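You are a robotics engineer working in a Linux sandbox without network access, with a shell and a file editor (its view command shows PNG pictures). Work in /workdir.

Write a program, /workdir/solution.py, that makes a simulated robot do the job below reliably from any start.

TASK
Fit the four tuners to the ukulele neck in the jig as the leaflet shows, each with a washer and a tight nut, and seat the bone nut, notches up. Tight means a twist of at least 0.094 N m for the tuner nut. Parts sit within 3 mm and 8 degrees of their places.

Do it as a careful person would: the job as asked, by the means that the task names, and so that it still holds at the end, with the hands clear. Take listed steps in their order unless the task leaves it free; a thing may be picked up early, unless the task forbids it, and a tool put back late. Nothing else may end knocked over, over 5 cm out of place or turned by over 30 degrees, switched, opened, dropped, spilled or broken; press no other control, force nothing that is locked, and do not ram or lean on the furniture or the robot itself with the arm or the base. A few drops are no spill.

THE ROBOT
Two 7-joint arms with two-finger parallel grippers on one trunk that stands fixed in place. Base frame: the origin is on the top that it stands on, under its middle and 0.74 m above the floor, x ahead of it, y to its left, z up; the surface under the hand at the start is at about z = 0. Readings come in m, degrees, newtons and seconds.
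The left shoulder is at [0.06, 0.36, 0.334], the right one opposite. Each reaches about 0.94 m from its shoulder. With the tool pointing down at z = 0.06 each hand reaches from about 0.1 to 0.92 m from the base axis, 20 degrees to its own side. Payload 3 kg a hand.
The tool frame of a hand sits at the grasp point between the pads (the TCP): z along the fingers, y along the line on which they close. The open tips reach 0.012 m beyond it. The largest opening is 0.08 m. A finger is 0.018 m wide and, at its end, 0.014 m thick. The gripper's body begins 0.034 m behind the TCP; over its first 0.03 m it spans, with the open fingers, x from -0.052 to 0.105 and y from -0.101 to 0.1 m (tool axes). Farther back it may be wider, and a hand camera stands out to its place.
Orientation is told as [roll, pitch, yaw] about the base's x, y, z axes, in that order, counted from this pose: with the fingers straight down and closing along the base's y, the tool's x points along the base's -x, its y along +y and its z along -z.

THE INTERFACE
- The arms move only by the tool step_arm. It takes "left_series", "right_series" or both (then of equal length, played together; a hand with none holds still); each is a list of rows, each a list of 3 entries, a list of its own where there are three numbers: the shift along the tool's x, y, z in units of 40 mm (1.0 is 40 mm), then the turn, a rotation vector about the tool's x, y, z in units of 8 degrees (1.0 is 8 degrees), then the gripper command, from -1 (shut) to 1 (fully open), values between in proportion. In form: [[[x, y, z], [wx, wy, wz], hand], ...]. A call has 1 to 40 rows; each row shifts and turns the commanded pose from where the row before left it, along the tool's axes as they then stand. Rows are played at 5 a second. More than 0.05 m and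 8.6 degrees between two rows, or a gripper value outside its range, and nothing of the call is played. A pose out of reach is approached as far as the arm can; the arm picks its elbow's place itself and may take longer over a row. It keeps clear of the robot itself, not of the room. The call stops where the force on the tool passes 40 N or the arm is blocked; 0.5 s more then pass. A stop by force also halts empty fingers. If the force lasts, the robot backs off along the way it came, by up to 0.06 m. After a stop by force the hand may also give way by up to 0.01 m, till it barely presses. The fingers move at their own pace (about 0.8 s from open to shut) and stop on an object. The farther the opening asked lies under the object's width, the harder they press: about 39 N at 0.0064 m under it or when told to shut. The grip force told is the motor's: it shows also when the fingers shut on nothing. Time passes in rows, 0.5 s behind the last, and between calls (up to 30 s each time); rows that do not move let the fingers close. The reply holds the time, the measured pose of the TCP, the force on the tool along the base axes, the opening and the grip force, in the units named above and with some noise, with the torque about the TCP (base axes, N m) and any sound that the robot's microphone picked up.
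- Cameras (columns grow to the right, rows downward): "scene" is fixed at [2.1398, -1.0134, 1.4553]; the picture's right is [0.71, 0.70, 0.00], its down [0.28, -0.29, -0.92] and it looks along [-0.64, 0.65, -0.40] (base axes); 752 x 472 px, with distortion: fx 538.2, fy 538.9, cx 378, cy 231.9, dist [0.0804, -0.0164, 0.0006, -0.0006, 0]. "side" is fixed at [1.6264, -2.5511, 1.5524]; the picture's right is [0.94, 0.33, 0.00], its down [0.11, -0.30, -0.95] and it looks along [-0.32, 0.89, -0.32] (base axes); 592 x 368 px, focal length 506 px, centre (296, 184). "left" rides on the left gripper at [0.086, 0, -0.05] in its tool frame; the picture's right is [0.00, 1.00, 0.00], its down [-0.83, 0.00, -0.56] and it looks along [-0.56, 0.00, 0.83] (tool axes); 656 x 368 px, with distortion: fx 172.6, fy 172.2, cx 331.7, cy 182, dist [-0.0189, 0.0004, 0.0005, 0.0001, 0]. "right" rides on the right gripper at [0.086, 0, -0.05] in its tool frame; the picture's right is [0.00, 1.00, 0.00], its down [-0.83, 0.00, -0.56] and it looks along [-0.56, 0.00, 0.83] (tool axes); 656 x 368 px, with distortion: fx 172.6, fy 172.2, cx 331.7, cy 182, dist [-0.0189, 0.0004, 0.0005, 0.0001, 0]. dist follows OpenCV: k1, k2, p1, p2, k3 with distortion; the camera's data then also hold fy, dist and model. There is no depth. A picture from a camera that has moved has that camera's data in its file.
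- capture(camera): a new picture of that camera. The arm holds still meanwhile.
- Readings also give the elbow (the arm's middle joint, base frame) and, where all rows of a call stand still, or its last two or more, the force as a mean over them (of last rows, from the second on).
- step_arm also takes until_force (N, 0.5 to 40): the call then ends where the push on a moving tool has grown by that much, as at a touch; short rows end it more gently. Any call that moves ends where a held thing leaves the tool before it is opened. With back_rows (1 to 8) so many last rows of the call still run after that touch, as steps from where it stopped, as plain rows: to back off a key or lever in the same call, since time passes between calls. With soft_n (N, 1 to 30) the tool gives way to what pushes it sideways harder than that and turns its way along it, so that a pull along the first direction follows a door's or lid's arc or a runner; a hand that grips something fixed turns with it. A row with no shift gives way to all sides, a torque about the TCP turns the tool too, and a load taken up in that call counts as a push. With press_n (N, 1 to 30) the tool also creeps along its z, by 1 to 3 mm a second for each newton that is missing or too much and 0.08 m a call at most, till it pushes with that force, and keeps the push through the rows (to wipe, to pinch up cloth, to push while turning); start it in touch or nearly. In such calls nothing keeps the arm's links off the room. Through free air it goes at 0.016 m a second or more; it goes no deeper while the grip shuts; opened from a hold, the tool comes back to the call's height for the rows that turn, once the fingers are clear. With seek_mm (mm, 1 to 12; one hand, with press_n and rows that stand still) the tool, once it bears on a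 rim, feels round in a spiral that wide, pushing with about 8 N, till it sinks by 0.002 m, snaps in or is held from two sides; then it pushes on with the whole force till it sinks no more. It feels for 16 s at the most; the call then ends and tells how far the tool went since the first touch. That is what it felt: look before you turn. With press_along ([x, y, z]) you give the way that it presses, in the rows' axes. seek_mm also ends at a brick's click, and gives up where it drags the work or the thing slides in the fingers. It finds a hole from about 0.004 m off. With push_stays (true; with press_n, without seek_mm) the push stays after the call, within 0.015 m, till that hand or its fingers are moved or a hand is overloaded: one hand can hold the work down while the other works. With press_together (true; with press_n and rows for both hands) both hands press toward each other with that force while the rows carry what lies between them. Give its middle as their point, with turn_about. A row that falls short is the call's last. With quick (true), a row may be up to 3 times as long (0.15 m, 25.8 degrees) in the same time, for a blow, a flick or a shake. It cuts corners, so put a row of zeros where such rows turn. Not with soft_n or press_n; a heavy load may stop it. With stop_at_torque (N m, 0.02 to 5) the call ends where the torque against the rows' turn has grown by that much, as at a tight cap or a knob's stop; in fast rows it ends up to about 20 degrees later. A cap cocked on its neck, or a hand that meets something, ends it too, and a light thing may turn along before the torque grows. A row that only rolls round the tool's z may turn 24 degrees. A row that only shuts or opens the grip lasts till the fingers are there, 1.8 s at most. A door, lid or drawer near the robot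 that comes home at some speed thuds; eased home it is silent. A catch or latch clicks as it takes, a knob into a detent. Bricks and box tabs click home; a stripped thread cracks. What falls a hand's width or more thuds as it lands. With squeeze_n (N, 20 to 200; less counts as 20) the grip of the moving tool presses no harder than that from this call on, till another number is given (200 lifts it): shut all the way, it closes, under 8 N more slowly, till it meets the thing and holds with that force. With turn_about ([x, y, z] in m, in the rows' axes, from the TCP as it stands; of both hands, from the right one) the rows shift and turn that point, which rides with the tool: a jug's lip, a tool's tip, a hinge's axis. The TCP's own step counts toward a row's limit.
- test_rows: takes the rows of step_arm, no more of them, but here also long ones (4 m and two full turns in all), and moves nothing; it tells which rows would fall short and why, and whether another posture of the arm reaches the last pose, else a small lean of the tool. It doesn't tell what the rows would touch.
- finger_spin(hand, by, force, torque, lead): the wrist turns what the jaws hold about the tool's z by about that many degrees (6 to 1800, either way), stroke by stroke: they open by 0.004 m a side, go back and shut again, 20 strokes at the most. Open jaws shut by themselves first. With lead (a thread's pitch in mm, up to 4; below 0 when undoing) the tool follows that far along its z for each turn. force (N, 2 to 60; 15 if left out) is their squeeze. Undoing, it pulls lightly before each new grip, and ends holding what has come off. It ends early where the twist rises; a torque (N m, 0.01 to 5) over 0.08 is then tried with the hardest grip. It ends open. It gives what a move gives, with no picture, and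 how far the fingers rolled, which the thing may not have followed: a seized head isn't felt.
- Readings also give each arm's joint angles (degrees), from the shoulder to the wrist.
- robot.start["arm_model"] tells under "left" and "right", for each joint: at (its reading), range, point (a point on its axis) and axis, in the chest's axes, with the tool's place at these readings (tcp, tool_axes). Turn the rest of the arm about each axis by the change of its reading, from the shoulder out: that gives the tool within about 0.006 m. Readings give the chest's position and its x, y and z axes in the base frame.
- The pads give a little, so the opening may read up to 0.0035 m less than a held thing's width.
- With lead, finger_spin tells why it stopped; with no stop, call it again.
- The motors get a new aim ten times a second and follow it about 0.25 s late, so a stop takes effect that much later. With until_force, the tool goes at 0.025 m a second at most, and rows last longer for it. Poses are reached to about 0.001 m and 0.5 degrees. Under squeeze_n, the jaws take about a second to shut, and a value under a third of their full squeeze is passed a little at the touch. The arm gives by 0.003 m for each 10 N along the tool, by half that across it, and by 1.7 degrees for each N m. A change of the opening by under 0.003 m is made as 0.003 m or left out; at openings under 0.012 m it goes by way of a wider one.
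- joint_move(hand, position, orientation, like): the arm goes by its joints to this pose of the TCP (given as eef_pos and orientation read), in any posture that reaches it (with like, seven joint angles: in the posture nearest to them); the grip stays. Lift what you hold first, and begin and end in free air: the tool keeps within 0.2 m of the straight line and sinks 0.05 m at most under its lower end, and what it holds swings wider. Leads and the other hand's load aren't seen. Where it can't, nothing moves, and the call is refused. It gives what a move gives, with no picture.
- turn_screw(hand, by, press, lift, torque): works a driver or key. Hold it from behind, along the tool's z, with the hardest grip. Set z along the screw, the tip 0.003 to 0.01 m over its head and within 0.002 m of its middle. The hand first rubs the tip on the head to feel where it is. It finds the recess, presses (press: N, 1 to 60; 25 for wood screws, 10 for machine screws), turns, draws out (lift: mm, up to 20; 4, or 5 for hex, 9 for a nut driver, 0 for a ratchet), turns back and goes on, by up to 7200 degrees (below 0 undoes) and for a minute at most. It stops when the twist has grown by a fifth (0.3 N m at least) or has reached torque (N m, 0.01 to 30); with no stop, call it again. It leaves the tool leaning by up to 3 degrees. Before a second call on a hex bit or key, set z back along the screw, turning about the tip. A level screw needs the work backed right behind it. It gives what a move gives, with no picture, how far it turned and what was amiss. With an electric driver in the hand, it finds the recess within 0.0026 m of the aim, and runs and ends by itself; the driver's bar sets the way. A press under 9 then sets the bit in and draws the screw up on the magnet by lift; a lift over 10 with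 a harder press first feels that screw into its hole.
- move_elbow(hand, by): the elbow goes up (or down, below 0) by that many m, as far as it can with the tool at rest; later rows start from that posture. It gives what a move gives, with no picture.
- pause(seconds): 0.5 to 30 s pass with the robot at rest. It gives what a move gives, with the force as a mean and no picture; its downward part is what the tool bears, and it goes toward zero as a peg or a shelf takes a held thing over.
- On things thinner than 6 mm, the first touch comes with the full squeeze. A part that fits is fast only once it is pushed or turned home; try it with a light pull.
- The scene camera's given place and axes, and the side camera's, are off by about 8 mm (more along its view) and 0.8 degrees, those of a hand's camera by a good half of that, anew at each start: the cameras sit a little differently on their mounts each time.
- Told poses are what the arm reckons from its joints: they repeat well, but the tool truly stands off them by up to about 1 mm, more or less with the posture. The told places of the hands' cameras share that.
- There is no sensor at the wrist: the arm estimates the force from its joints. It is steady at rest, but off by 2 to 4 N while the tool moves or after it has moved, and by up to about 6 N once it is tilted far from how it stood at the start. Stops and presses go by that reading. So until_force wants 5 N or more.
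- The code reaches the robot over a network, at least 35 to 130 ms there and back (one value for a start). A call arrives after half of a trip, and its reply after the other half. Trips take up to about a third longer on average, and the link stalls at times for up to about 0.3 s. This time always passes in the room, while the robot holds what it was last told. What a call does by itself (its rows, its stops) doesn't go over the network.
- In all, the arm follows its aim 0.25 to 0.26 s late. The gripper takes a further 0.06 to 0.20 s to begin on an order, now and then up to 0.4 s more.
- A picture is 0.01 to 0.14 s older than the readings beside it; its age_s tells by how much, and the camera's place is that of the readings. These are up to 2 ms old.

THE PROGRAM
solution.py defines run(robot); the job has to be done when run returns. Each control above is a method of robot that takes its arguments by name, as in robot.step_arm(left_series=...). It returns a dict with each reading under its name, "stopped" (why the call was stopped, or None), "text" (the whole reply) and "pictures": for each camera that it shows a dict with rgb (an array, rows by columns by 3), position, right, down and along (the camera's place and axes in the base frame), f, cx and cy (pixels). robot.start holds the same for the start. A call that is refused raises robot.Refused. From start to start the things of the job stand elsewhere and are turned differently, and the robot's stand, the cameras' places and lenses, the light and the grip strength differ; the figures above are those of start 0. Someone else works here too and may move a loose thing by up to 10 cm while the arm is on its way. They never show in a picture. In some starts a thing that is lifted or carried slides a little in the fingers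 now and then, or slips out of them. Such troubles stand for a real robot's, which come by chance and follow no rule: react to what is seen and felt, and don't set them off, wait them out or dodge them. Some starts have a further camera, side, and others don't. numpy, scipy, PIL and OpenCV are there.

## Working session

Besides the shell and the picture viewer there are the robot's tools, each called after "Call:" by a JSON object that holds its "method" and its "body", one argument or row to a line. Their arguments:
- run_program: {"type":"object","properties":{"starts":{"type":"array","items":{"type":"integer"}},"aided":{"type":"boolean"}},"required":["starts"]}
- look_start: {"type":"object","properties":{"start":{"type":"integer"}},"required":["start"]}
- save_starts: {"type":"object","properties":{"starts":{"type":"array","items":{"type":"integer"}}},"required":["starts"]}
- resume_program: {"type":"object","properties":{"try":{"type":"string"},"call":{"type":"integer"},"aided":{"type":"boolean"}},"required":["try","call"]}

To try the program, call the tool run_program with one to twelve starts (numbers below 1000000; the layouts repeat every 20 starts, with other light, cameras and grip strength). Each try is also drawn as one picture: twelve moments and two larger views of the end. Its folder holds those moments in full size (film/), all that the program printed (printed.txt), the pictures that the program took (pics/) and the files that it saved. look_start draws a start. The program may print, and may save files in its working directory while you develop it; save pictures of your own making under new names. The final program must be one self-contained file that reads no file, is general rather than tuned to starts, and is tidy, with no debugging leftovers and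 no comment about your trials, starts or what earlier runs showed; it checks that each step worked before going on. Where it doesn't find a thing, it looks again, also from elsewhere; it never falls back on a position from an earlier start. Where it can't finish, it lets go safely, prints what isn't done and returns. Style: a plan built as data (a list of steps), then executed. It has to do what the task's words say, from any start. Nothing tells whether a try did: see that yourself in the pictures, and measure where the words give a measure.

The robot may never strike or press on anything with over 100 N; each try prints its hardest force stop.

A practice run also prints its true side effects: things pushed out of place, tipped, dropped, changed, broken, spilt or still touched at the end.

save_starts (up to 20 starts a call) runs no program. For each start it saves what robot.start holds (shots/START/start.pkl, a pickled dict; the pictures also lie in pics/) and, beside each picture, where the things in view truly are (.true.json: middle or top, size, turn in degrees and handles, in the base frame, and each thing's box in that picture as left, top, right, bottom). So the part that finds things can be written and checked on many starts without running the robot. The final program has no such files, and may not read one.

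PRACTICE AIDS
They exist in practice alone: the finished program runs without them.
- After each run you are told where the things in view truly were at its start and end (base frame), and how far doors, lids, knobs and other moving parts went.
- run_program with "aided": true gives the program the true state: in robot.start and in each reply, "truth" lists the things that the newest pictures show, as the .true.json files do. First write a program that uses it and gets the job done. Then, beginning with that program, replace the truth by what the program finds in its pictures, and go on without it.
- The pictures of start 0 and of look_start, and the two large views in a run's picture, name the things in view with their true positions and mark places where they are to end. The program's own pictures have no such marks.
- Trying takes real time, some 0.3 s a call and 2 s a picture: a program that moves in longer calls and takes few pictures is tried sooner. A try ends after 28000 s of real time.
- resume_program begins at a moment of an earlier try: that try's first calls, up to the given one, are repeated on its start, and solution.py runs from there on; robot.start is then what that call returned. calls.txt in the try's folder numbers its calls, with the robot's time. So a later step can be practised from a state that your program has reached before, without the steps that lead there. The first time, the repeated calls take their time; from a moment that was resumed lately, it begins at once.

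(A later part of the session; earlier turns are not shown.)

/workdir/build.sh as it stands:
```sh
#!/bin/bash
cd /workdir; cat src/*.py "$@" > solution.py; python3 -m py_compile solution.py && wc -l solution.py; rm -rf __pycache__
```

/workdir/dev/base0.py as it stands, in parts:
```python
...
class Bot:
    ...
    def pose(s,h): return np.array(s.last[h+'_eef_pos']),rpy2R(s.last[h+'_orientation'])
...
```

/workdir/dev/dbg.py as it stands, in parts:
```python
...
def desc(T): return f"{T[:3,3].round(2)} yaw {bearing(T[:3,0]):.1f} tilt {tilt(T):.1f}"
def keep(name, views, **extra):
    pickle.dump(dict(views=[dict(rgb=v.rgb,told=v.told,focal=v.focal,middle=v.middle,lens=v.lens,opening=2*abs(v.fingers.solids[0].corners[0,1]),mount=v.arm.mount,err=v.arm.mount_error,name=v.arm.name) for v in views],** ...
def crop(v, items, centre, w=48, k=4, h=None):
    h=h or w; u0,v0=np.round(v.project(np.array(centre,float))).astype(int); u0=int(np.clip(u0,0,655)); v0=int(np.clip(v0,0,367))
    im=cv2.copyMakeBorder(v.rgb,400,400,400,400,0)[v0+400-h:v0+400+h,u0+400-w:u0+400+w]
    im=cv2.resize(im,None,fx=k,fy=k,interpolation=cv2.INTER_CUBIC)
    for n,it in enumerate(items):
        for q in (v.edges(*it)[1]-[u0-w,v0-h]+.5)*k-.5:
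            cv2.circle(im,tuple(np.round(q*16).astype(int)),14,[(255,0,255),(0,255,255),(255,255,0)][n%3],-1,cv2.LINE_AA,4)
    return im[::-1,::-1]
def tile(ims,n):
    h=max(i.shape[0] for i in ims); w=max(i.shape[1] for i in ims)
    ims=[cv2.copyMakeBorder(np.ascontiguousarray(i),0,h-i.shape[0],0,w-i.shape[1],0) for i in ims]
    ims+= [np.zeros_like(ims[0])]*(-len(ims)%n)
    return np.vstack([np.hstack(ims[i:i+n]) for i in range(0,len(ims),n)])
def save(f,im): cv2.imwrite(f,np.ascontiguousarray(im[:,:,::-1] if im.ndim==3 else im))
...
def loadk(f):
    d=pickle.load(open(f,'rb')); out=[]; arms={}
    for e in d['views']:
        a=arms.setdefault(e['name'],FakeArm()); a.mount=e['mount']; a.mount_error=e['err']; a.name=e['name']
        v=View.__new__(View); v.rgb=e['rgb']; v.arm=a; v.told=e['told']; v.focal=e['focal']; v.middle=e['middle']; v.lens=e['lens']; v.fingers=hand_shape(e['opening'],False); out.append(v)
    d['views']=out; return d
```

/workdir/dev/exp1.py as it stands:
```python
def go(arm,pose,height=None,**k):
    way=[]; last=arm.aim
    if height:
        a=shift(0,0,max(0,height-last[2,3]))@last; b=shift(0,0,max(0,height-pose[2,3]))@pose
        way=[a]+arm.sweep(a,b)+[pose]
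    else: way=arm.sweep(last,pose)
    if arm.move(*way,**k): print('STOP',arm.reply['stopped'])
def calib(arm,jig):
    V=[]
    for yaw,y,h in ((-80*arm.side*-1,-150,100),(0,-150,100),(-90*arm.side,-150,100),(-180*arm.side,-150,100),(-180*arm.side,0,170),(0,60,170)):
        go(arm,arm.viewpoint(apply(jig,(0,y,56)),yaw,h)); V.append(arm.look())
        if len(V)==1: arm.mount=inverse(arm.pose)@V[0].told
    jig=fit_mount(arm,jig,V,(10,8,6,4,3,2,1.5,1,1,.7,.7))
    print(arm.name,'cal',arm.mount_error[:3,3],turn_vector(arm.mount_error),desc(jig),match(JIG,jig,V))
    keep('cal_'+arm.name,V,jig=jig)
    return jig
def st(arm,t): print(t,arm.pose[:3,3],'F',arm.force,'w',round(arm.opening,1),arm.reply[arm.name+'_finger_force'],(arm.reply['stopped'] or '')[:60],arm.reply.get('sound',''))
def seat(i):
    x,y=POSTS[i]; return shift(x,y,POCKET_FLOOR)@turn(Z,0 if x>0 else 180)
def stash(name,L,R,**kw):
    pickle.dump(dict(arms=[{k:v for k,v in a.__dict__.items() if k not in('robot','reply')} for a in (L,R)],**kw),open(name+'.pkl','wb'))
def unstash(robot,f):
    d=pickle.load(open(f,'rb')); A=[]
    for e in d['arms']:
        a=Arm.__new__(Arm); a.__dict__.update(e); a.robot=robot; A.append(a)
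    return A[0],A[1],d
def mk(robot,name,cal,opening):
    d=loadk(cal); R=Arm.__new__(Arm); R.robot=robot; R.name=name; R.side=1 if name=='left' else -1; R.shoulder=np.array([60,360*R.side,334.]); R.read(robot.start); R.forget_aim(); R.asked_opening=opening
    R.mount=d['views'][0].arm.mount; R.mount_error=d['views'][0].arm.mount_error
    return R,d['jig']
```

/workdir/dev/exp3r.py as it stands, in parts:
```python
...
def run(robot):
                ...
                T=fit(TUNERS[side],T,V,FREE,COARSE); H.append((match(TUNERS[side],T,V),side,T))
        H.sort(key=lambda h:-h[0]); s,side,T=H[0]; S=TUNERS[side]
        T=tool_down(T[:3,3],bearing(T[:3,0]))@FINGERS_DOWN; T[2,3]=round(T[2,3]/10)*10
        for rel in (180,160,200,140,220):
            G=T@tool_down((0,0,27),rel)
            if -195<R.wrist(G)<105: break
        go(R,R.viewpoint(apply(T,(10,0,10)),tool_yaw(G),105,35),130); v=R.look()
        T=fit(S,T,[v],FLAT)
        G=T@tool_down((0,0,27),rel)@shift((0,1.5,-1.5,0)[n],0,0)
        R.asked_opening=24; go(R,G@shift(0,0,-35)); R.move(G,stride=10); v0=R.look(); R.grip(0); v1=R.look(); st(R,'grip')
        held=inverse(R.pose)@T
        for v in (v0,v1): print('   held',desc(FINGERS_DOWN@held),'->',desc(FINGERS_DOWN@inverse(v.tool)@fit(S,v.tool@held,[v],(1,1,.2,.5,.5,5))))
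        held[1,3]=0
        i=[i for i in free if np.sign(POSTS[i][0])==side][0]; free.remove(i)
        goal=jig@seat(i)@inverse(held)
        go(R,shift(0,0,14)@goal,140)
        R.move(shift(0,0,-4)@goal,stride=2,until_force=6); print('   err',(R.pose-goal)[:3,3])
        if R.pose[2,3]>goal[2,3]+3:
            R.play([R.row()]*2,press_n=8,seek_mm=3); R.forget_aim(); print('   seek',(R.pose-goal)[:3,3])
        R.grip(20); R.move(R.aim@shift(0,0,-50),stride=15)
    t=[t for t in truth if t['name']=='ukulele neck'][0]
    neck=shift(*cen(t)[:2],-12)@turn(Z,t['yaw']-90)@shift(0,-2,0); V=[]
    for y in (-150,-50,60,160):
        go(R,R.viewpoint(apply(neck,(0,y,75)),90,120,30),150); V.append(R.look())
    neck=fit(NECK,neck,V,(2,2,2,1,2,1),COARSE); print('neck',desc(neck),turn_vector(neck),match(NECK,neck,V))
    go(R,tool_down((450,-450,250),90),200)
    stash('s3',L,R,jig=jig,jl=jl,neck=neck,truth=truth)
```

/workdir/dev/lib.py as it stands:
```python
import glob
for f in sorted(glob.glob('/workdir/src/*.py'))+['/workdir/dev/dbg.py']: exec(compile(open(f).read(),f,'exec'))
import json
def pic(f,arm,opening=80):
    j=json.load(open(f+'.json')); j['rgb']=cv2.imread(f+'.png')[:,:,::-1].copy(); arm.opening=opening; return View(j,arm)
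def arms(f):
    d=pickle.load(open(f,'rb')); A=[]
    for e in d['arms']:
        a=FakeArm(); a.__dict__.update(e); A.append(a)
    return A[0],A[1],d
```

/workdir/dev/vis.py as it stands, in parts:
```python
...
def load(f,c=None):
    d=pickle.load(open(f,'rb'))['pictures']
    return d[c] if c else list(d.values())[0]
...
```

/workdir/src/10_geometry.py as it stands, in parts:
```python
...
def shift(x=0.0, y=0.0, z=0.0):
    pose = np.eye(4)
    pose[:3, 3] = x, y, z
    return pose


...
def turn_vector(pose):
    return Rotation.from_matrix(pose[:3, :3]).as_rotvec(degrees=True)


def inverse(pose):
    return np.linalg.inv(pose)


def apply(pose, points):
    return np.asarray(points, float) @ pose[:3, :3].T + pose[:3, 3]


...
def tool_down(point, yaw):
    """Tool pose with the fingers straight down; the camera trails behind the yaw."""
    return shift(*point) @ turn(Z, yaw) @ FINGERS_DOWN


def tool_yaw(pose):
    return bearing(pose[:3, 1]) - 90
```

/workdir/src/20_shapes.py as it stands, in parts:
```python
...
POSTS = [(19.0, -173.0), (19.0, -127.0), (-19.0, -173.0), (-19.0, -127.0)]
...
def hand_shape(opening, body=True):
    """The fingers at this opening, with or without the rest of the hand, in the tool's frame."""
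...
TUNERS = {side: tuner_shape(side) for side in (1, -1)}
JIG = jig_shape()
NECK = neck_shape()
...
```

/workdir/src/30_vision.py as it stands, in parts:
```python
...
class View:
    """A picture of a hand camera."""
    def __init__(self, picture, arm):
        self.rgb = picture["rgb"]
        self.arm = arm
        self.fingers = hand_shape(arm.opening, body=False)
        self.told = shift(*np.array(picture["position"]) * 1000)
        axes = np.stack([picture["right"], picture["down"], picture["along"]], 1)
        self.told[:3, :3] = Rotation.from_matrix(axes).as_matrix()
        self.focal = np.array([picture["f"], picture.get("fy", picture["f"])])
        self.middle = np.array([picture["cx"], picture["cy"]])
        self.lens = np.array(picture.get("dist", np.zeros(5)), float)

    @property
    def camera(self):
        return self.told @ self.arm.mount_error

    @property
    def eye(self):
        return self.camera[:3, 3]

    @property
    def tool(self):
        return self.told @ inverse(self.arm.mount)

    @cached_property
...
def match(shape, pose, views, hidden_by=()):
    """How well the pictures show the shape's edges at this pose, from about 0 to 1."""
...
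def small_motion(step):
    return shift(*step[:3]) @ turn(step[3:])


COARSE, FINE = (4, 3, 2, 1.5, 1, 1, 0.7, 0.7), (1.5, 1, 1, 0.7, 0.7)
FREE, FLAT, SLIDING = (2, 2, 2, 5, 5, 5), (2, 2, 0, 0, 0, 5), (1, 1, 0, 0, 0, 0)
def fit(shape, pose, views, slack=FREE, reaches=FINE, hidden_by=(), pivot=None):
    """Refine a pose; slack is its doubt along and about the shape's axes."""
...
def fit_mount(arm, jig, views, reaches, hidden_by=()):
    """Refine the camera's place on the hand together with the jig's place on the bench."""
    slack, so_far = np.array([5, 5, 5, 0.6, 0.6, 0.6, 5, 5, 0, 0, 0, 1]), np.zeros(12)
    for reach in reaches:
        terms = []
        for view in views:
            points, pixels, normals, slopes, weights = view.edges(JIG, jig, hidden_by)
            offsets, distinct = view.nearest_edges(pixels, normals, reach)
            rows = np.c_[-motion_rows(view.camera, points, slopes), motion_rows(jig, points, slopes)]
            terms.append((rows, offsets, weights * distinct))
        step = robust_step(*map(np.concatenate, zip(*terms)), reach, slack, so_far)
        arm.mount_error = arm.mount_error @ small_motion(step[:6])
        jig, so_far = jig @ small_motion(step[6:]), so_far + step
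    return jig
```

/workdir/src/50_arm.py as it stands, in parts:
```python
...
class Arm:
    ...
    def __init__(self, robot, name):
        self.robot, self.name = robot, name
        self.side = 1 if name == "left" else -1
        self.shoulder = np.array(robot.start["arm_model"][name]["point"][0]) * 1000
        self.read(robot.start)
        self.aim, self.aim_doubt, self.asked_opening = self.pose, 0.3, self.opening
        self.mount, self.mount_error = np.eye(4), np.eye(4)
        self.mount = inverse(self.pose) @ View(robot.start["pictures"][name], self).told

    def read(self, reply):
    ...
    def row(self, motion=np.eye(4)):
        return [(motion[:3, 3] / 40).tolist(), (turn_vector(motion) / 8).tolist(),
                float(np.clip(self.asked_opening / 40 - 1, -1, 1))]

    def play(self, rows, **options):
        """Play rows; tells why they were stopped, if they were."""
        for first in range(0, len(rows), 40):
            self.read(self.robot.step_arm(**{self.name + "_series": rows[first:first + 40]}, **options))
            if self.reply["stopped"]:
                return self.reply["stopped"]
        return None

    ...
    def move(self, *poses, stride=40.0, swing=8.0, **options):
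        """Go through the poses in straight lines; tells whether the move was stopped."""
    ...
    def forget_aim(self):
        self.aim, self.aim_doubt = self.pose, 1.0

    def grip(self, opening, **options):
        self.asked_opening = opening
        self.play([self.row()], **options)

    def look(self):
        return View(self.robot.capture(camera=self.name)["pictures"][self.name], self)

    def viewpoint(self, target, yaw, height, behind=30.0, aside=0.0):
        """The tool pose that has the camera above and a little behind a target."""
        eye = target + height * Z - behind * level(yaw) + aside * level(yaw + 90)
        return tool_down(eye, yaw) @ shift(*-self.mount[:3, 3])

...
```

```bash
cd /workdir && cat > /tmp/a.py <<'EOF'
exec(open('/workdir/dev/lib.py').read())
D=pickle.load(open(sorted(glob.glob('/workdir/runs/*/e4.pkl'))[-1],'rb'))
for nm in ('right','left'):
    E=[e for e in D if e[0]==nm]
    M=[inverse(e[2])@e[3] for e in E]; M0=shift(*np.mean([m[:3,3] for m in M],0)); M0[:3,:3]=Rotation.from_matrix([m[:3,:3] for m in M]).mean().as_matrix()
    print(nm,M0[:3,3])
    for e in E:
        C=e[2]@M0; print(e[2][:3,3].round(),round(tool_yaw(e[2])),'drift',(e[2]-e[1])[:3,3],'dpos',(e[3]-C)[:3,3],'drot',turn_vector(e[3]@inverse(C)))
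EOF
python3 /tmp/a.py
```

```text
right [ 86.22   0.08 -50.66]
[ 449. -299.  151.] 0 drift [0. 0. 0.] dpos [-0.49  0.69 -0.01] drot [-0.04  0.05 -0.04]
[ 451. -300.  150.] 90 drift [0.  0.  0.1] dpos [-0.52  0.83 -0.21] drot [ 0.03  0.05 -0.01]
[ 451. -300.  149.] -180 drift [-0.1  0.   0. ] dpos [-0.62  0.93 -0.06] drot [-0.04 -0.04 -0.  ]
[ 450. -300.  149.] -70 drift [0. 0. 0.] dpos [-0.61  0.66 -0.01] drot [-0.07  0.03  0.01]
[ 601. -300.  149.] 0 drift [-0.1  0.   0. ] dpos [-0.47  0.61  0.09] drot [ 0.    0.03 -0.01]
[ 599. -300.  150.] 90 drift [ 0.  -0.1  0. ] dpos [-0.42  0.93  0.19] drot [ 0.    0.02 -0.06]
[ 600. -300.  150.] -180 drift [ 0.  -0.1 -0.1] dpos [-0.55  0.88  0.19] drot [-0.06 -0.01 -0.06]
[ 600. -300.  151.] -70 drift [0. 0. 0.] dpos [-0.59  0.77  0.04] drot [-0.08 -0.03  0.03]
[ 330. -300.  151.] 0 drift [0.1 0.  0. ] dpos [-0.69  0.76 -0.11] drot [-0.05 -0.06  0.01]
[ 330. -300.  151.] 90 drift [-0.1  0.   0. ] dpos [-0.4   0.85 -0.11] drot [-0.06 -0.04  0.02]
[ 330. -300.  151.] -180 drift [0. 0. 0.] dpos [-0.62  0.85 -0.06] drot [-0.02  0.04 -0.03]
[ 330. -299.  151.] -70 drift [0. 0. 0.] dpos [-0.55  0.74  0.19] drot [-0.02  0.04  0.03]
[400. -99. 151.] 0 drift [-0.1  0.   0. ] dpos [-0.7   0.72  0.24] drot [-0.05  0.04 -0.01]
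[400. -99. 151.] 90 drift [0.  0.1 0. ] dpos [-0.5   0.72  0.04] drot [-0.02  0.06  0.04]
[ 400. -100.  151.] -180 drift [0.  0.1 0. ] dpos [-1.    0.8  -0.06] drot [-0.01 -0.01  0.03]
[ 400. -100.  151.] -70 drift [0. 0. 0.] dpos [-0.96  0.69 -0.11] drot [-0.03  0.03  0.04]
[550. 100. 150.] 0 drift [0.1 0.  0. ] dpos [-0.48  0.62 -0.16] drot [-0.   -0.03  0.03]
[551. 100. 151.] 90 drift [0.1 0.  0. ] dpos [-0.62  0.71 -0.21] drot [-0.02 -0.03  0.05]
[551. 100. 151.] -180 drift [ 0.   0.  -0.1] dpos [-0.54  0.63  0.04] drot [-0.04 -0.02 -0.03]
[551. 100. 151.] -70 drift [0. 0. 0.] dpos [-0.5   0.79  0.09] drot [ 0.01 -0.04 -0.05]
left [ 86.18   0.01 -50.85]
[ 399. -101.  152.] 0 drift [0.2 0.2 0.1] dpos [0.48 0.85 0.05] drot [-0.04 -0.    0.05]
[ 400. -100.  150.] -90 drift [0.  0.1 0.1] dpos [0.38 0.93 0.  ] drot [-0.06 -0.01 -0.02]
[ 400. -100.  150.] -180 drift [0.  0.  0.1] dpos [0.53 0.81 0.3 ] drot [-0.03 -0.04 -0.01]
[ 400. -100.  150.] 70 drift [0.  0.  0.1] dpos [0.54 0.91 0.15] drot [-0.03 -0.05  0.  ]
[449. 351. 150.] 0 drift [ 0.1 -0.2  0. ] dpos [0.34 0.8  0.11] drot [-0.    0.06  0.01]
[450. 350. 150.] -90 drift [0. 0. 0.] dpos [ 0.04  0.92 -0.25] drot [-0.07 -0.03  0.04]
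[450. 351. 150.] -180 drift [0.1 0.  0. ] dpos [ 0.31  0.87 -0.4 ] drot [-0.02  0.02 -0.  ]
[450. 350. 149.] 70 drift [0. 0. 0.] dpos [0.25 0.89 0.2 ] drot [-0.04  0.03 -0.04]
[600. 400. 149.] 0 drift [0.  0.  0.1] dpos [ 0.01  1.13 -0.1 ] drot [-0.08  0.02 -0.01]
[600. 400. 149.] -90 drift [ 0.  -0.1  0. ] dpos [0.14 0.91 0.  ] drot [-0.04  0.01 -0.04]
[599. 400. 149.] -180 drift [ 0.  -0.1  0. ] dpos [0.19 1.52 0.  ] drot [-0.08  0.03 -0.  ]
[599. 401. 150.] 70 drift [0.  0.1 0. ] dpos [ 0.38  0.94 -0.1 ] drot [-0.04  0.03  0.  ]
```

```bash
cd /workdir
python3 - <<'EOF'
import re
p='/workdir/src/30_vision.py'; s=open(p).read()
s=s.replace('''        self.arm = arm
        self.fingers = hand_shape(arm.opening, body=False)
        self.told = shift(*np.array(picture["position"]) * 1000)
        axes = np.stack([picture["right"], picture["down"], picture["along"]], 1)
        self.told[:3, :3] = Rotation.from_matrix(axes).as_matrix()
''','''        self.arm, self.tool = arm, arm.pose
        self.fingers = hand_shape(arm.opening, body=False)
''')
s=s.replace("return self.told @ self.arm.mount_error","return self.tool @ self.arm.mount")
s=s.replace('''    @property
    def tool(self):
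        return self.told @ inverse(self.arm.mount)

''','')
s=s.replace("arm.mount_error = arm.mount_error @ small_motion(step[:6])","arm.mount = arm.mount @ small_motion(step[:6])")
open(p,'w').write(s)
p='/workdir/src/50_arm.py'; s=open(p).read()
s=s.replace('''        self.mount, self.mount_error = np.eye(4), np.eye(4)
        self.mount = inverse(self.pose) @ View(robot.start["pictures"][name], self).told
''','''        picture = robot.start["pictures"][name]
        camera = shift(*np.array(picture["position"]) * 1000)
        axes = np.stack([picture["right"], picture["down"], picture["along"]], 1)
        camera[:3, :3] = Rotation.from_matrix(axes).as_matrix()
        self.mount = inverse(self.pose) @ camera
''')
open(p,'w').write(s)
p='/workdir/dev/dbg.py'; s=open(p).read()
s=s.replace("told=v.told","tool=v.tool").replace(",err=v.arm.mount_error","").replace(" a.mount_error=e['err'];","").replace("v.told=e['told']","v.tool=e['tool']")
open(p,'w').write(s)
p='/workdir/dev/exp1.py'; s=open(p).read()
s=s.replace("        if len(V)==1: arm.mount=inverse(arm.pose)@V[0].told\n","").replace("arm.mount_error[:3,3],turn_vector(arm.mount_error)","arm.mount[:3,3]").replace("; R.mount_error=d['views'][0].arm.mount_error","")
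open(p,'w').write(s)
p='/workdir/dev/exp3r.py'; s=open(p).read()
s=s.replace("@shift((0,1.5,-1.5,0)[n],0,0)","")
s=s.replace("""        if R.pose[2,3]>goal[2,3]+3:
            R.play([R.row()]*2,press_n=8,seek_mm=3); R.forget_aim(); print('   seek',(R.pose-goal)[:3,3])
""","""        for dx,dy in ((.7,0),(-.7,0),(0,.7),(0,-.7),(.7,.7),(-.7,-.7),(.7,-.7),(-.7,.7)):
            if R.pose[2,3]<goal[2,3]+3: break
            R.move(shift(0,0,3)@R.aim,shift(dx,dy,12)@goal); R.move(shift(dx,dy,-4)@goal,stride=2,until_force=6); print('   tap',(R.pose-goal)[:3,3])
""")
open(p,'w').write(s)
EOF
./build.sh dev/dbg.py dev/exp1.py dev/exp3r.py
```

```text
678 solution.py
```

Call:
{"method": "run_program", "body": {
  "starts": [6],
  "aided": true
}}

```text
start 6: the program ran to its end; ended at 202 s after 115 calls; force stops 0; side effects: none; picture: runs/015_start6/film.png
truly, at the start (base frame, m): ukulele tuner middle [0.558, -0.226, 0.032], turned 129.0 degrees; ukulele tuner middle [0.47, -0.203, 0.032], turned -107.0 degrees; ukulele tuner middle [0.477, -0.344, 0.022], turned -162.0 degrees; ukulele tuner middle [0.329, -0.285, 0.032], turned 58.0 degrees; ukulele neck middle [0.54, 0.062, 0.038], turned 90.0 degrees; brass tuner washer middle [0.375, 0.318, 0.019], turned 90.0 degrees; brass tuner washer middle [0.375, 0.364, 0.019], turned 90.0 degrees; brass tuner washer middle [0.329, 0.318, 0.019], turned 90.0 degrees; brass tuner washer middle [0.329, 0.364, 0.019], turned 90.0 degrees; white bone nut middle [0.492, 0.386, 0.015], turned 23.0 degrees; tuner nut middle [0.554, 0.318, 0.013], turned 57.0 degrees; tuner nut middle [0.602, 0.45, 0.003], turned -179.0 degrees; tuner nut middle [0.337, 0.455, 0.003], turned 89.0 degrees; tuner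 nut middle [0.369, 0.455, 0.003], turned -3.0 degrees; ukulele board middle [0.445, 0.06, 0.024], turned 90.0 degrees; maple neck jig middle [0.375, 0.06, 0.033], turned 90.0 degrees
truly, at the end (base frame, m): ukulele tuner middle [0.407, -0.111, 0.069], turned 90.0 degrees; ukulele tuner middle [0.407, -0.073, 0.072], turned 90.0 degrees; ukulele tuner middle [0.342, -0.112, 0.069], turned 90.0 degrees; ukulele tuner middle [0.343, -0.065, 0.069], turned 91.0 degrees; ukulele neck middle [0.54, 0.062, 0.038], turned 90.0 degrees; brass tuner washer middle [0.375, 0.318, 0.019], turned 90.0 degrees; brass tuner washer middle [0.375, 0.364, 0.019], turned 90.0 degrees; brass tuner washer middle [0.329, 0.318, 0.019], turned 90.0 degrees; brass tuner washer middle [0.329, 0.364, 0.019], turned 90.0 degrees; white bone nut middle [0.492, 0.386, 0.015], turned 23.0 degrees; tuner nut middle [0.554, 0.318, 0.013], turned 57.0 degrees; tuner nut middle [0.602, 0.45, 0.003], turned -179.0 degrees; tuner nut middle [0.337, 0.455, 0.003], turned 89.0 degrees; tuner nut middle [0.369, 0.455, 0.003], turned -3.0 degrees
left cal [ 83.06   1.86 -48.22] [374.71  60.19   0.  ] yaw 0.0 tilt 0.0 0.7883550527046999
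right cal [ 84.44  -2.03 -54.07] [374.59  59.92   0.  ] yaw 0.1 tilt 0.0 0.8294402216366754
grip [ 549.1 -236.2   35.8] F [ 0.8 -1.4  1.6] w 6.9 39.1  
   held [ -0.04   0.32 -25.8 ] yaw -159.9 tilt 0.4 -> [  0.26   0.01 -25.93] yaw -159.4 tilt 0.6
   held [ -0.04   0.32 -25.8 ] yaw -159.9 tilt 0.4 -> [  0.36   0.08 -25.83] yaw -159.7 tilt 0.3
   err [-0.27 -0.04  0.  ]
grip [ 483.1 -205.4   36.2] F [ 1.  -0.1  0.9] w 6.9 39.3  
   held [ -0.29   0.14 -26.2 ] yaw -180.0 tilt 0.1 -> [  0.08  -0.14 -26.45] yaw 179.9 tilt 0.6
   held [ -0.29   0.14 -26.2 ] yaw -180.0 tilt 0.1 -> [  0.16  -0.26 -26.18] yaw 179.9 tilt 0.3
   err [0.62 0.49 7.2 ]
   tap [ 0.32 -0.31  6.9 ]
   tap [-1.18  0.49  8.  ]
   tap [0.52 0.59 7.3 ]
   tap [ 0.02 -0.11  6.9 ]
   tap [0.42 0.09 7.1 ]
   tap [ 0.12 -0.01  7.  ]
   tap [ 0.72 -1.51  8.2 ]
   tap [-0.88  1.39  8.  ]
grip [ 475.  -331.1   27.1] F [-0.7 -0.6  0.4] w 6.9 39.0  
   held [ -0.12   0.3  -27.1 ] yaw -179.8 tilt 0.1 -> [  0.62   0.3  -27.15] yaw -179.3 tilt 0.2
   held [ -0.12   0.3  -27.1 ] yaw -179.8 tilt 0.1 -> [  0.63   0.06 -26.97] yaw -179.1 tilt 0.3
   err [-0.13 -0.44  6.5 ]
   tap [ 1.87 -0.14  7.8 ]
   tap [-1.03 -0.24  0.  ]
grip [ 339.2 -294.1   36.9] F [-0.3 -0.2  1.4] w 6.9 38.7  
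   held [ -0.52  -0.52 -26.9 ] yaw -180.0 tilt 0.1 -> [  0.04  -0.07 -27.1 ] yaw -179.3 tilt 0.1
   held [ -0.52  -0.52 -26.9 ] yaw -180.0 tilt 0.1 -> [  0.22   0.54 -26.94] yaw -178.5 tilt 0.4
   err [-0.34  0.26 -0.5 ]
neck [539.58  60.06 -12.05] yaw -0.0 tilt 0.2 [-0.01  0.18 -0.04] 0.6933214471793422
```

```bash
cd /workdir && sed -n 42,58p runs/015_start6/calls.txt | tr '\n' ';'; cat > dev/exp5r.py <<'EOF'
def run(robot):
    R,jig=mk(robot,'right','/workdir/runs/015_start6/cal_right.pkl',0)
    st(R,'start'); top=R.aim
    for k in range(12):
        R.move(shift(0,0,-1.5)@R.aim,stride=1); st(R,'down')
        if R.force[2]>15 or R.pose[2,3]<76.5: break
    c=R.aim
    if R.pose[2,3]<77:
        for ax in (X,-X,Y,-Y):
            for k in (.5,1,1.5):
                R.move(shift(*ax*k)@c); st(R,f'{ax*k}')
            R.move(c)
EOF
./build.sh dev/dbg.py dev/exp1.py dev/exp5r.py
```

```text
42 84.2 s step_arm;43 84.3 s capture;44 86.5 s step_arm;45 86.6 s capture;46 88.9 s step_arm;47 89.0 s capture;48 90.2 s step_arm;49 92.0 s step_arm;50 92.1 s capture;51 93.1 s step_arm;52 93.1 s capture;53 100.6 s step_arm;54 102.2 s step_arm;55 103.6 s step_arm;56 105.1 s step_arm;57 106.5 s step_arm;58 108.0 s step_arm;644 solution.py
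```

Call:
{"method": "resume_program", "body": {
  "try": "015_start6",
  "call": 54
}}

```text
start 6: the program ran to its end; ended at 127 s after 20 calls; force stops 0; side effects: uk tuner1 is still touched; picture: runs/016_start6/film.png
truly, at the start (base frame, m): ukulele tuner middle [0.558, -0.226, 0.032], turned 129.0 degrees; ukulele tuner middle [0.47, -0.203, 0.032], turned -107.0 degrees; ukulele tuner middle [0.477, -0.344, 0.022], turned -162.0 degrees; ukulele tuner middle [0.329, -0.285, 0.032], turned 58.0 degrees; ukulele neck middle [0.54, 0.062, 0.038], turned 90.0 degrees; brass tuner washer middle [0.375, 0.318, 0.019], turned 90.0 degrees; brass tuner washer middle [0.375, 0.364, 0.019], turned 90.0 degrees; brass tuner washer middle [0.329, 0.318, 0.019], turned 90.0 degrees; brass tuner washer middle [0.329, 0.364, 0.019], turned 90.0 degrees; white bone nut middle [0.492, 0.386, 0.015], turned 23.0 degrees; tuner nut middle [0.554, 0.318, 0.013], turned 57.0 degrees; tuner nut middle [0.602, 0.45, 0.003], turned -179.0 degrees; tuner nut middle [0.337, 0.455, 0.003], turned 89.0 degrees; tuner nut middle [0.369, 0.455, 0.003], turned -3.0 degrees; ukulele board middle [0.445, 0.06, 0.024], turned 90.0 degrees; maple neck jig middle [0.375, 0.06, 0.033], turned 90.0 degrees
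truly, at the end (base frame, m): ukulele tuner middle [0.407, -0.111, 0.069], turned 90.0 degrees; ukulele tuner middle [0.407, -0.065, 0.071], turned 91.0 degrees; ukulele tuner middle [0.477, -0.344, 0.022], turned -162.0 degrees; ukulele tuner middle [0.329, -0.285, 0.032], turned 58.0 degrees; ukulele neck middle [0.54, 0.062, 0.038], turned 90.0 degrees; brass tuner washer middle [0.375, 0.318, 0.019], turned 90.0 degrees; brass tuner washer middle [0.375, 0.364, 0.019], turned 90.0 degrees; brass tuner washer middle [0.329, 0.318, 0.019], turned 90.0 degrees; brass tuner washer middle [0.329, 0.364, 0.019], turned 90.0 degrees; white bone nut middle [0.492, 0.386, 0.015], turned 23.0 degrees; tuner nut middle [0.554, 0.318, 0.013], turned 57.0 degrees; tuner nut middle [0.337, 0.455, 0.003], turned 89.0 degrees; tuner nut middle [0.369, 0.455, 0.003], turned -3.0 degrees; maple neck jig middle [0.375, 0.06, 0.033], turned 90.0 degrees; ukulele board middle [0.445, 0.06, 0.024], turned 90.0 degrees; ukulele leaflet middle [0.17, 0.06, 0.133], turned 90.0 degrees
start [393.9 -66.6  81.5] F [-0.2 -1.3  2.2] w 6.9 39.0 stopped in row 5 (right hand): the force on the tool changed 
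down [393.8 -66.7  81.4] F [-1.4 -2.   4.9] w 6.9 38.8  
down [393.8 -66.8  78.7] F [-0.8 -0.2  2.1] w 6.9 39.2  
down [393.8 -66.8  76.9] F [-1.   0.   1.8] w 6.9 38.6  
down [394. -67.  76.] F [-0.7 -0.1  1.9] w 6.9 39.4  
[0.5 0.  0. ] [394. -67.  76.] F [-0.7 -0.1  1.9] w 6.9 39.0  
[1. 0. 0.] [394.2 -67.   75.7] F [-4.1  0.3  2.3] w 6.9 38.8  
[1.5 0.  0. ] [394.2 -67.1  75.7] F [-4.   0.3  2. ] w 6.9 38.8  
[-0.5 -0.  -0. ] [394.1 -67.1  75.5] F [-1.1  0.3  1.6] w 6.9 38.9  
[-1. -0. -0.] [393.7 -66.9  76.3] F [-0.7 -0.3  1. ] w 6.9 39.0  
[-1.5 -0.  -0. ] [393.2 -66.9  76.3] F [2.  0.1 0.3] w 6.9 38.7  
[0.  0.5 0. ] [394.1 -66.6  75.4] F [-1.4 -2.   1.1] w 6.9 38.7  
[0. 1. 0.] [394.1 -66.5  75.5] F [-1.4 -2.   1.2] w 6.9 39.3  
[0.  1.5 0. ] [394.2 -66.   76.4] F [-1.1 -3.   0.6] w 6.9 38.6  
[-0.  -0.5 -0. ] [393.4 -66.6  76.2] F [0.2 1.6 0.9] w 6.9 39.3  
[-0. -1. -0.] [393.7 -66.8  76.1] F [-1.3  3.6  1. ] w 6.9 39.6  
[-0.  -1.5 -0. ] [393.6 -67.2  76.2] F [-0.4  5.1  1. ] w 6.9 38.8
```

```bash
cd /workdir
sed -i 's/until_force=6/until_force=12/g; /for v in (v0,v1)/d; s/ v0=R.look();//; s/ v1=R.look(); st(R,.grip.)//; s/R.grip(0);$/R.grip(0)/' dev/exp3r.py
./build.sh dev/dbg.py dev/exp1.py dev/exp3r.py
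cat > dev/exp6r.py <<'EOF'
def run(robot):
    L,R,d=unstash(robot,'/workdir/runs/017_start6/s3.pkl'); jig,neck=d['jig'],d['neck']; ims=[]
    V=[]
    for a in (-45,45):
        go(R,R.viewpoint(apply(jig,(0,-150,90)),90,105,55,a),150); V.append(R.look())
    jig=fit(JIG,jig,V,(1,1,0,0,0,.5)); print('jig',desc(jig)); TT=[]
    for i in range(4):
        S=TUNERS[int(np.sign(POSTS[i][0]))]
        T=fit(S,jig@seat(i),V,FREE,hidden_by=[(JIG,jig)]); print('seated',desc(inverse(jig)@T),round(match(S,T,V,[(JIG,jig)]),2))
    go(R,R.viewpoint(apply(jig,(0,-150,108)),90,95,60),150)
    G=neck@tool_down((0,20,76),-90); L.asked_opening=62
    go(L,shift(0,0,50)@G,150); L.move(G,stride=10,until_force=10); st(L,'at'); L.grip(0); st(L,'grip'); held=inverse(L.pose)@neck
    L.move(shift(0,0,60)@L.aim,stride=8); st(L,'lift'); L.read(robot.pause(seconds=1)); print(L.reply['left_mean force'],L.reply['left_ft_torque'])
    L.move(shift(0,0,42)@jig@inverse(held),stride=20)
    for k in range(3):
        v=R.look(); N=fit(NECK,L.pose@held,[v],(2,2,2,1,1,.5),COARSE if k==0 else FINE,pivot=(0,-150,72)); held=inverse(L.pose)@N
        print('head',apply(inverse(jig)@N,(0,-150,72)),turn_vector(inverse(jig)@N),round(match(NECK,N,[v]),2))
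        if k!=1: ims.append(crop(v,[(NECK,N)],apply(N,(0,-140,72)),100,3))
        L.move(shift(0,0,36)@jig@inverse(held),stride=5)
    stash('s6',L,R,jig=jig,held=held,truth=d['truth'])
    for z in (28,22,18,15,12,8,4,1,-1):
        L.move(shift(0,0,z)@jig@inverse(held),stride=2,until_force=12); print(z,apply(inverse(jig)@L.pose@held,(0,-150,0)),L.force,L.reply['left_ft_torque'],bool(L.reply['stopped']))
        if z in (22,12,-1) or L.reply['stopped']: ims.append(crop(R.look(),[],apply(L.pose@held,(0,-140,72)),100,3))
        if L.reply['stopped']: break
    save('dbg.png',tile(ims,3))
EOF
```

```text
677 solution.py
```

Call:
{"method": "run_program", "body": {
  "starts": [6],
  "aided": true
}}

```text
start 6: the program ran to its end; ended at 174 s after 87 calls; force stops 0; side effects: none; picture: runs/017_start6/film.png
truly, at the start (base frame, m): ukulele tuner middle [0.558, -0.226, 0.032], turned 129.0 degrees; ukulele tuner middle [0.47, -0.203, 0.032], turned -107.0 degrees; ukulele tuner middle [0.477, -0.344, 0.022], turned -162.0 degrees; ukulele tuner middle [0.329, -0.285, 0.032], turned 58.0 degrees; ukulele neck middle [0.54, 0.062, 0.038], turned 90.0 degrees; brass tuner washer middle [0.375, 0.318, 0.019], turned 90.0 degrees; brass tuner washer middle [0.375, 0.364, 0.019], turned 90.0 degrees; brass tuner washer middle [0.329, 0.318, 0.019], turned 90.0 degrees; brass tuner washer middle [0.329, 0.364, 0.019], turned 90.0 degrees; white bone nut middle [0.492, 0.386, 0.015], turned 23.0 degrees; tuner nut middle [0.554, 0.318, 0.013], turned 57.0 degrees; tuner nut middle [0.602, 0.45, 0.003], turned -179.0 degrees; tuner nut middle [0.337, 0.455, 0.003], turned 89.0 degrees; tuner nut middle [0.369, 0.455, 0.003], turned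 -3.0 degrees; ukulele board middle [0.445, 0.06, 0.024], turned 90.0 degrees; maple neck jig middle [0.375, 0.06, 0.033], turned 90.0 degrees
truly, at the end (base frame, m): ukulele tuner middle [0.408, -0.111, 0.069], turned 90.0 degrees; ukulele tuner middle [0.407, -0.065, 0.069], turned 91.0 degrees; ukulele tuner middle [0.343, -0.112, 0.069], turned 90.0 degrees; ukulele tuner middle [0.343, -0.065, 0.069], turned 90.0 degrees; ukulele neck middle [0.54, 0.062, 0.038], turned 90.0 degrees; brass tuner washer middle [0.375, 0.318, 0.019], turned 90.0 degrees; brass tuner washer middle [0.375, 0.364, 0.019], turned 90.0 degrees; brass tuner washer middle [0.329, 0.318, 0.019], turned 90.0 degrees; brass tuner washer middle [0.329, 0.364, 0.019], turned 90.0 degrees; white bone nut middle [0.492, 0.386, 0.015], turned 23.0 degrees; tuner nut middle [0.554, 0.318, 0.013], turned 57.0 degrees; tuner nut middle [0.602, 0.45, 0.003], turned -179.0 degrees; tuner nut middle [0.337, 0.455, 0.003], turned 89.0 degrees; tuner nut middle [0.369, 0.455, 0.003], turned -3.0 degrees
left cal [ 82.87   1.83 -48.44] [374.62  60.2    0.  ] yaw 0.1 tilt 0.0 0.7837568441517502
right cal [ 84.73  -1.99 -54.1 ] [375.11  59.92   0.  ] yaw -0.1 tilt 0.0 0.8331603013567177
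   err [ 0.52  0.04 -0.3 ]
   err [0.05 0.05 0.  ]
   err [-0.65 -0.39  0.1 ]
   err [-0.53 -0.05 -0.2 ]
neck [539.37  60.19 -11.72] yaw -0.0 tilt 0.5 [ 0.11  0.44 -0.03] 0.6953137939884673
```

```bash
cd /workdir && ./build.sh dev/dbg.py dev/exp1.py dev/exp6r.py
```

```text
657 solution.py
```

Call:
{"method": "resume_program", "body": {
  "try": "017_start6",
  "call": 87
}}

```text
start 6: the program ran to its end; ended at 217 s after 29 calls; force stops 0; side effects: uk neck is still touched; picture: runs/018_start6/film.png
truly, at the start (base frame, m): ukulele tuner middle [0.558, -0.226, 0.032], turned 129.0 degrees; ukulele tuner middle [0.47, -0.203, 0.032], turned -107.0 degrees; ukulele tuner middle [0.477, -0.344, 0.022], turned -162.0 degrees; ukulele tuner middle [0.329, -0.285, 0.032], turned 58.0 degrees; ukulele neck middle [0.54, 0.062, 0.038], turned 90.0 degrees; brass tuner washer middle [0.375, 0.318, 0.019], turned 90.0 degrees; brass tuner washer middle [0.375, 0.364, 0.019], turned 90.0 degrees; brass tuner washer middle [0.329, 0.318, 0.019], turned 90.0 degrees; brass tuner washer middle [0.329, 0.364, 0.019], turned 90.0 degrees; white bone nut middle [0.492, 0.386, 0.015], turned 23.0 degrees; tuner nut middle [0.554, 0.318, 0.013], turned 57.0 degrees; tuner nut middle [0.602, 0.45, 0.003], turned -179.0 degrees; tuner nut middle [0.337, 0.455, 0.003], turned 89.0 degrees; tuner nut middle [0.369, 0.455, 0.003], turned -3.0 degrees; ukulele board middle [0.445, 0.06, 0.024], turned 90.0 degrees; maple neck jig middle [0.375, 0.06, 0.033], turned 90.0 degrees
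truly, at the end (base frame, m): ukulele tuner middle [0.407, -0.111, 0.069], turned 89.0 degrees; ukulele tuner middle [0.407, -0.065, 0.069], turned 90.0 degrees; ukulele tuner middle [0.343, -0.111, 0.069], turned 91.0 degrees; ukulele tuner middle [0.343, -0.065, 0.069], turned 91.0 degrees; ukulele neck middle [0.375, 0.063, 0.05], turned 90.0 degrees; brass tuner washer middle [0.375, 0.318, 0.019], turned 90.0 degrees; brass tuner washer middle [0.375, 0.364, 0.019], turned 90.0 degrees; brass tuner washer middle [0.329, 0.318, 0.019], turned 90.0 degrees; brass tuner washer middle [0.329, 0.364, 0.019], turned 90.0 degrees; white bone nut middle [0.492, 0.386, 0.015], turned 23.0 degrees; tuner nut middle [0.554, 0.318, 0.013], turned 57.0 degrees; tuner nut middle [0.337, 0.455, 0.003], turned 89.0 degrees; tuner nut middle [0.369, 0.455, 0.003], turned -3.0 degrees; maple neck jig middle [0.375, 0.06, 0.033], turned 90.0 degrees; ukulele board middle [0.445, 0.06, 0.024], turned 90.0 degrees; ukulele leaflet middle [0.17, 0.06, 0.133], turned 90.0 degrees
jig [375.42  60.68   0.  ] yaw -0.1 tilt 0.0
seated [  19.9  -173.85   47.36] yaw 0.4 tilt 0.8 0.52
seated [  19.55 -128.14   46.95] yaw 2.4 tilt 1.5 0.54
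seated [ -19.49 -174.1    46.93] yaw -179.8 tilt 0.3 0.49
seated [ -19.44 -129.34   47.46] yaw 177.0 tilt 3.2 0.49
at [539.3  80.   65.3] F [-1.9  0.8  0.5] w 62.0 0.0  
grip [539.5  80.1  65.4] F [-2.2  1.1  0.5] w 39.8 38.6  
lift [539.2  80.2 125.1] F [ 0.3  1.6 -3.6] w 39.8 39.1  
[0.38, 1.64, -3.59] [-0.21, 0.2, -0.13]
head [  -0.46 -149.4   114.86] [ 0.23 -0.1  -0.  ] 0.68
head [  -0.25 -149.43  109.66] [-0.23  0.33  0.05] 0.67
head [  -0.26 -149.41  109.63] [-0.24  0.34  0.05] 0.67
28 [  -0.15 -149.8    28.34] [-1.3 -0.8 -1.5] [0.2, -0.02, 0.09] False
22 [   0.05 -149.6    22.44] [-1.7  1.6 -0.4] [-0.17, -0.06, 0.12] False
18 [  -0.05 -150.     17.94] [-2.3  0.7 -0.8] [0.01, -0.26, 0.11] False
15 [  -0.45 -149.91   15.24] [-2.8  1.7 -0.3] [-0.15, -0.22, 0.02] False
12 [  -0.55 -149.81   12.54] [-3.9  1.5 -0.5] [-0.22, -0.28, -0.09] False
8 [   0.05 -149.4     7.84] [-4.1  1.8 -1.2] [-0.23, -0.24, -0.03] False
4 [   0.35 -150.1     3.84] [-2.   1.9 -0.8] [-0.23, -0.04, -0.09] False
1 [   0.55 -149.9     1.14] [-1.5  1.5 -0.9] [-0.18, -0.06, -0.03] False
-1 [   0.41 -149.7     0.14] [-1.8  0.8  1.9] [0.04, 0.0, -0.01] False
```

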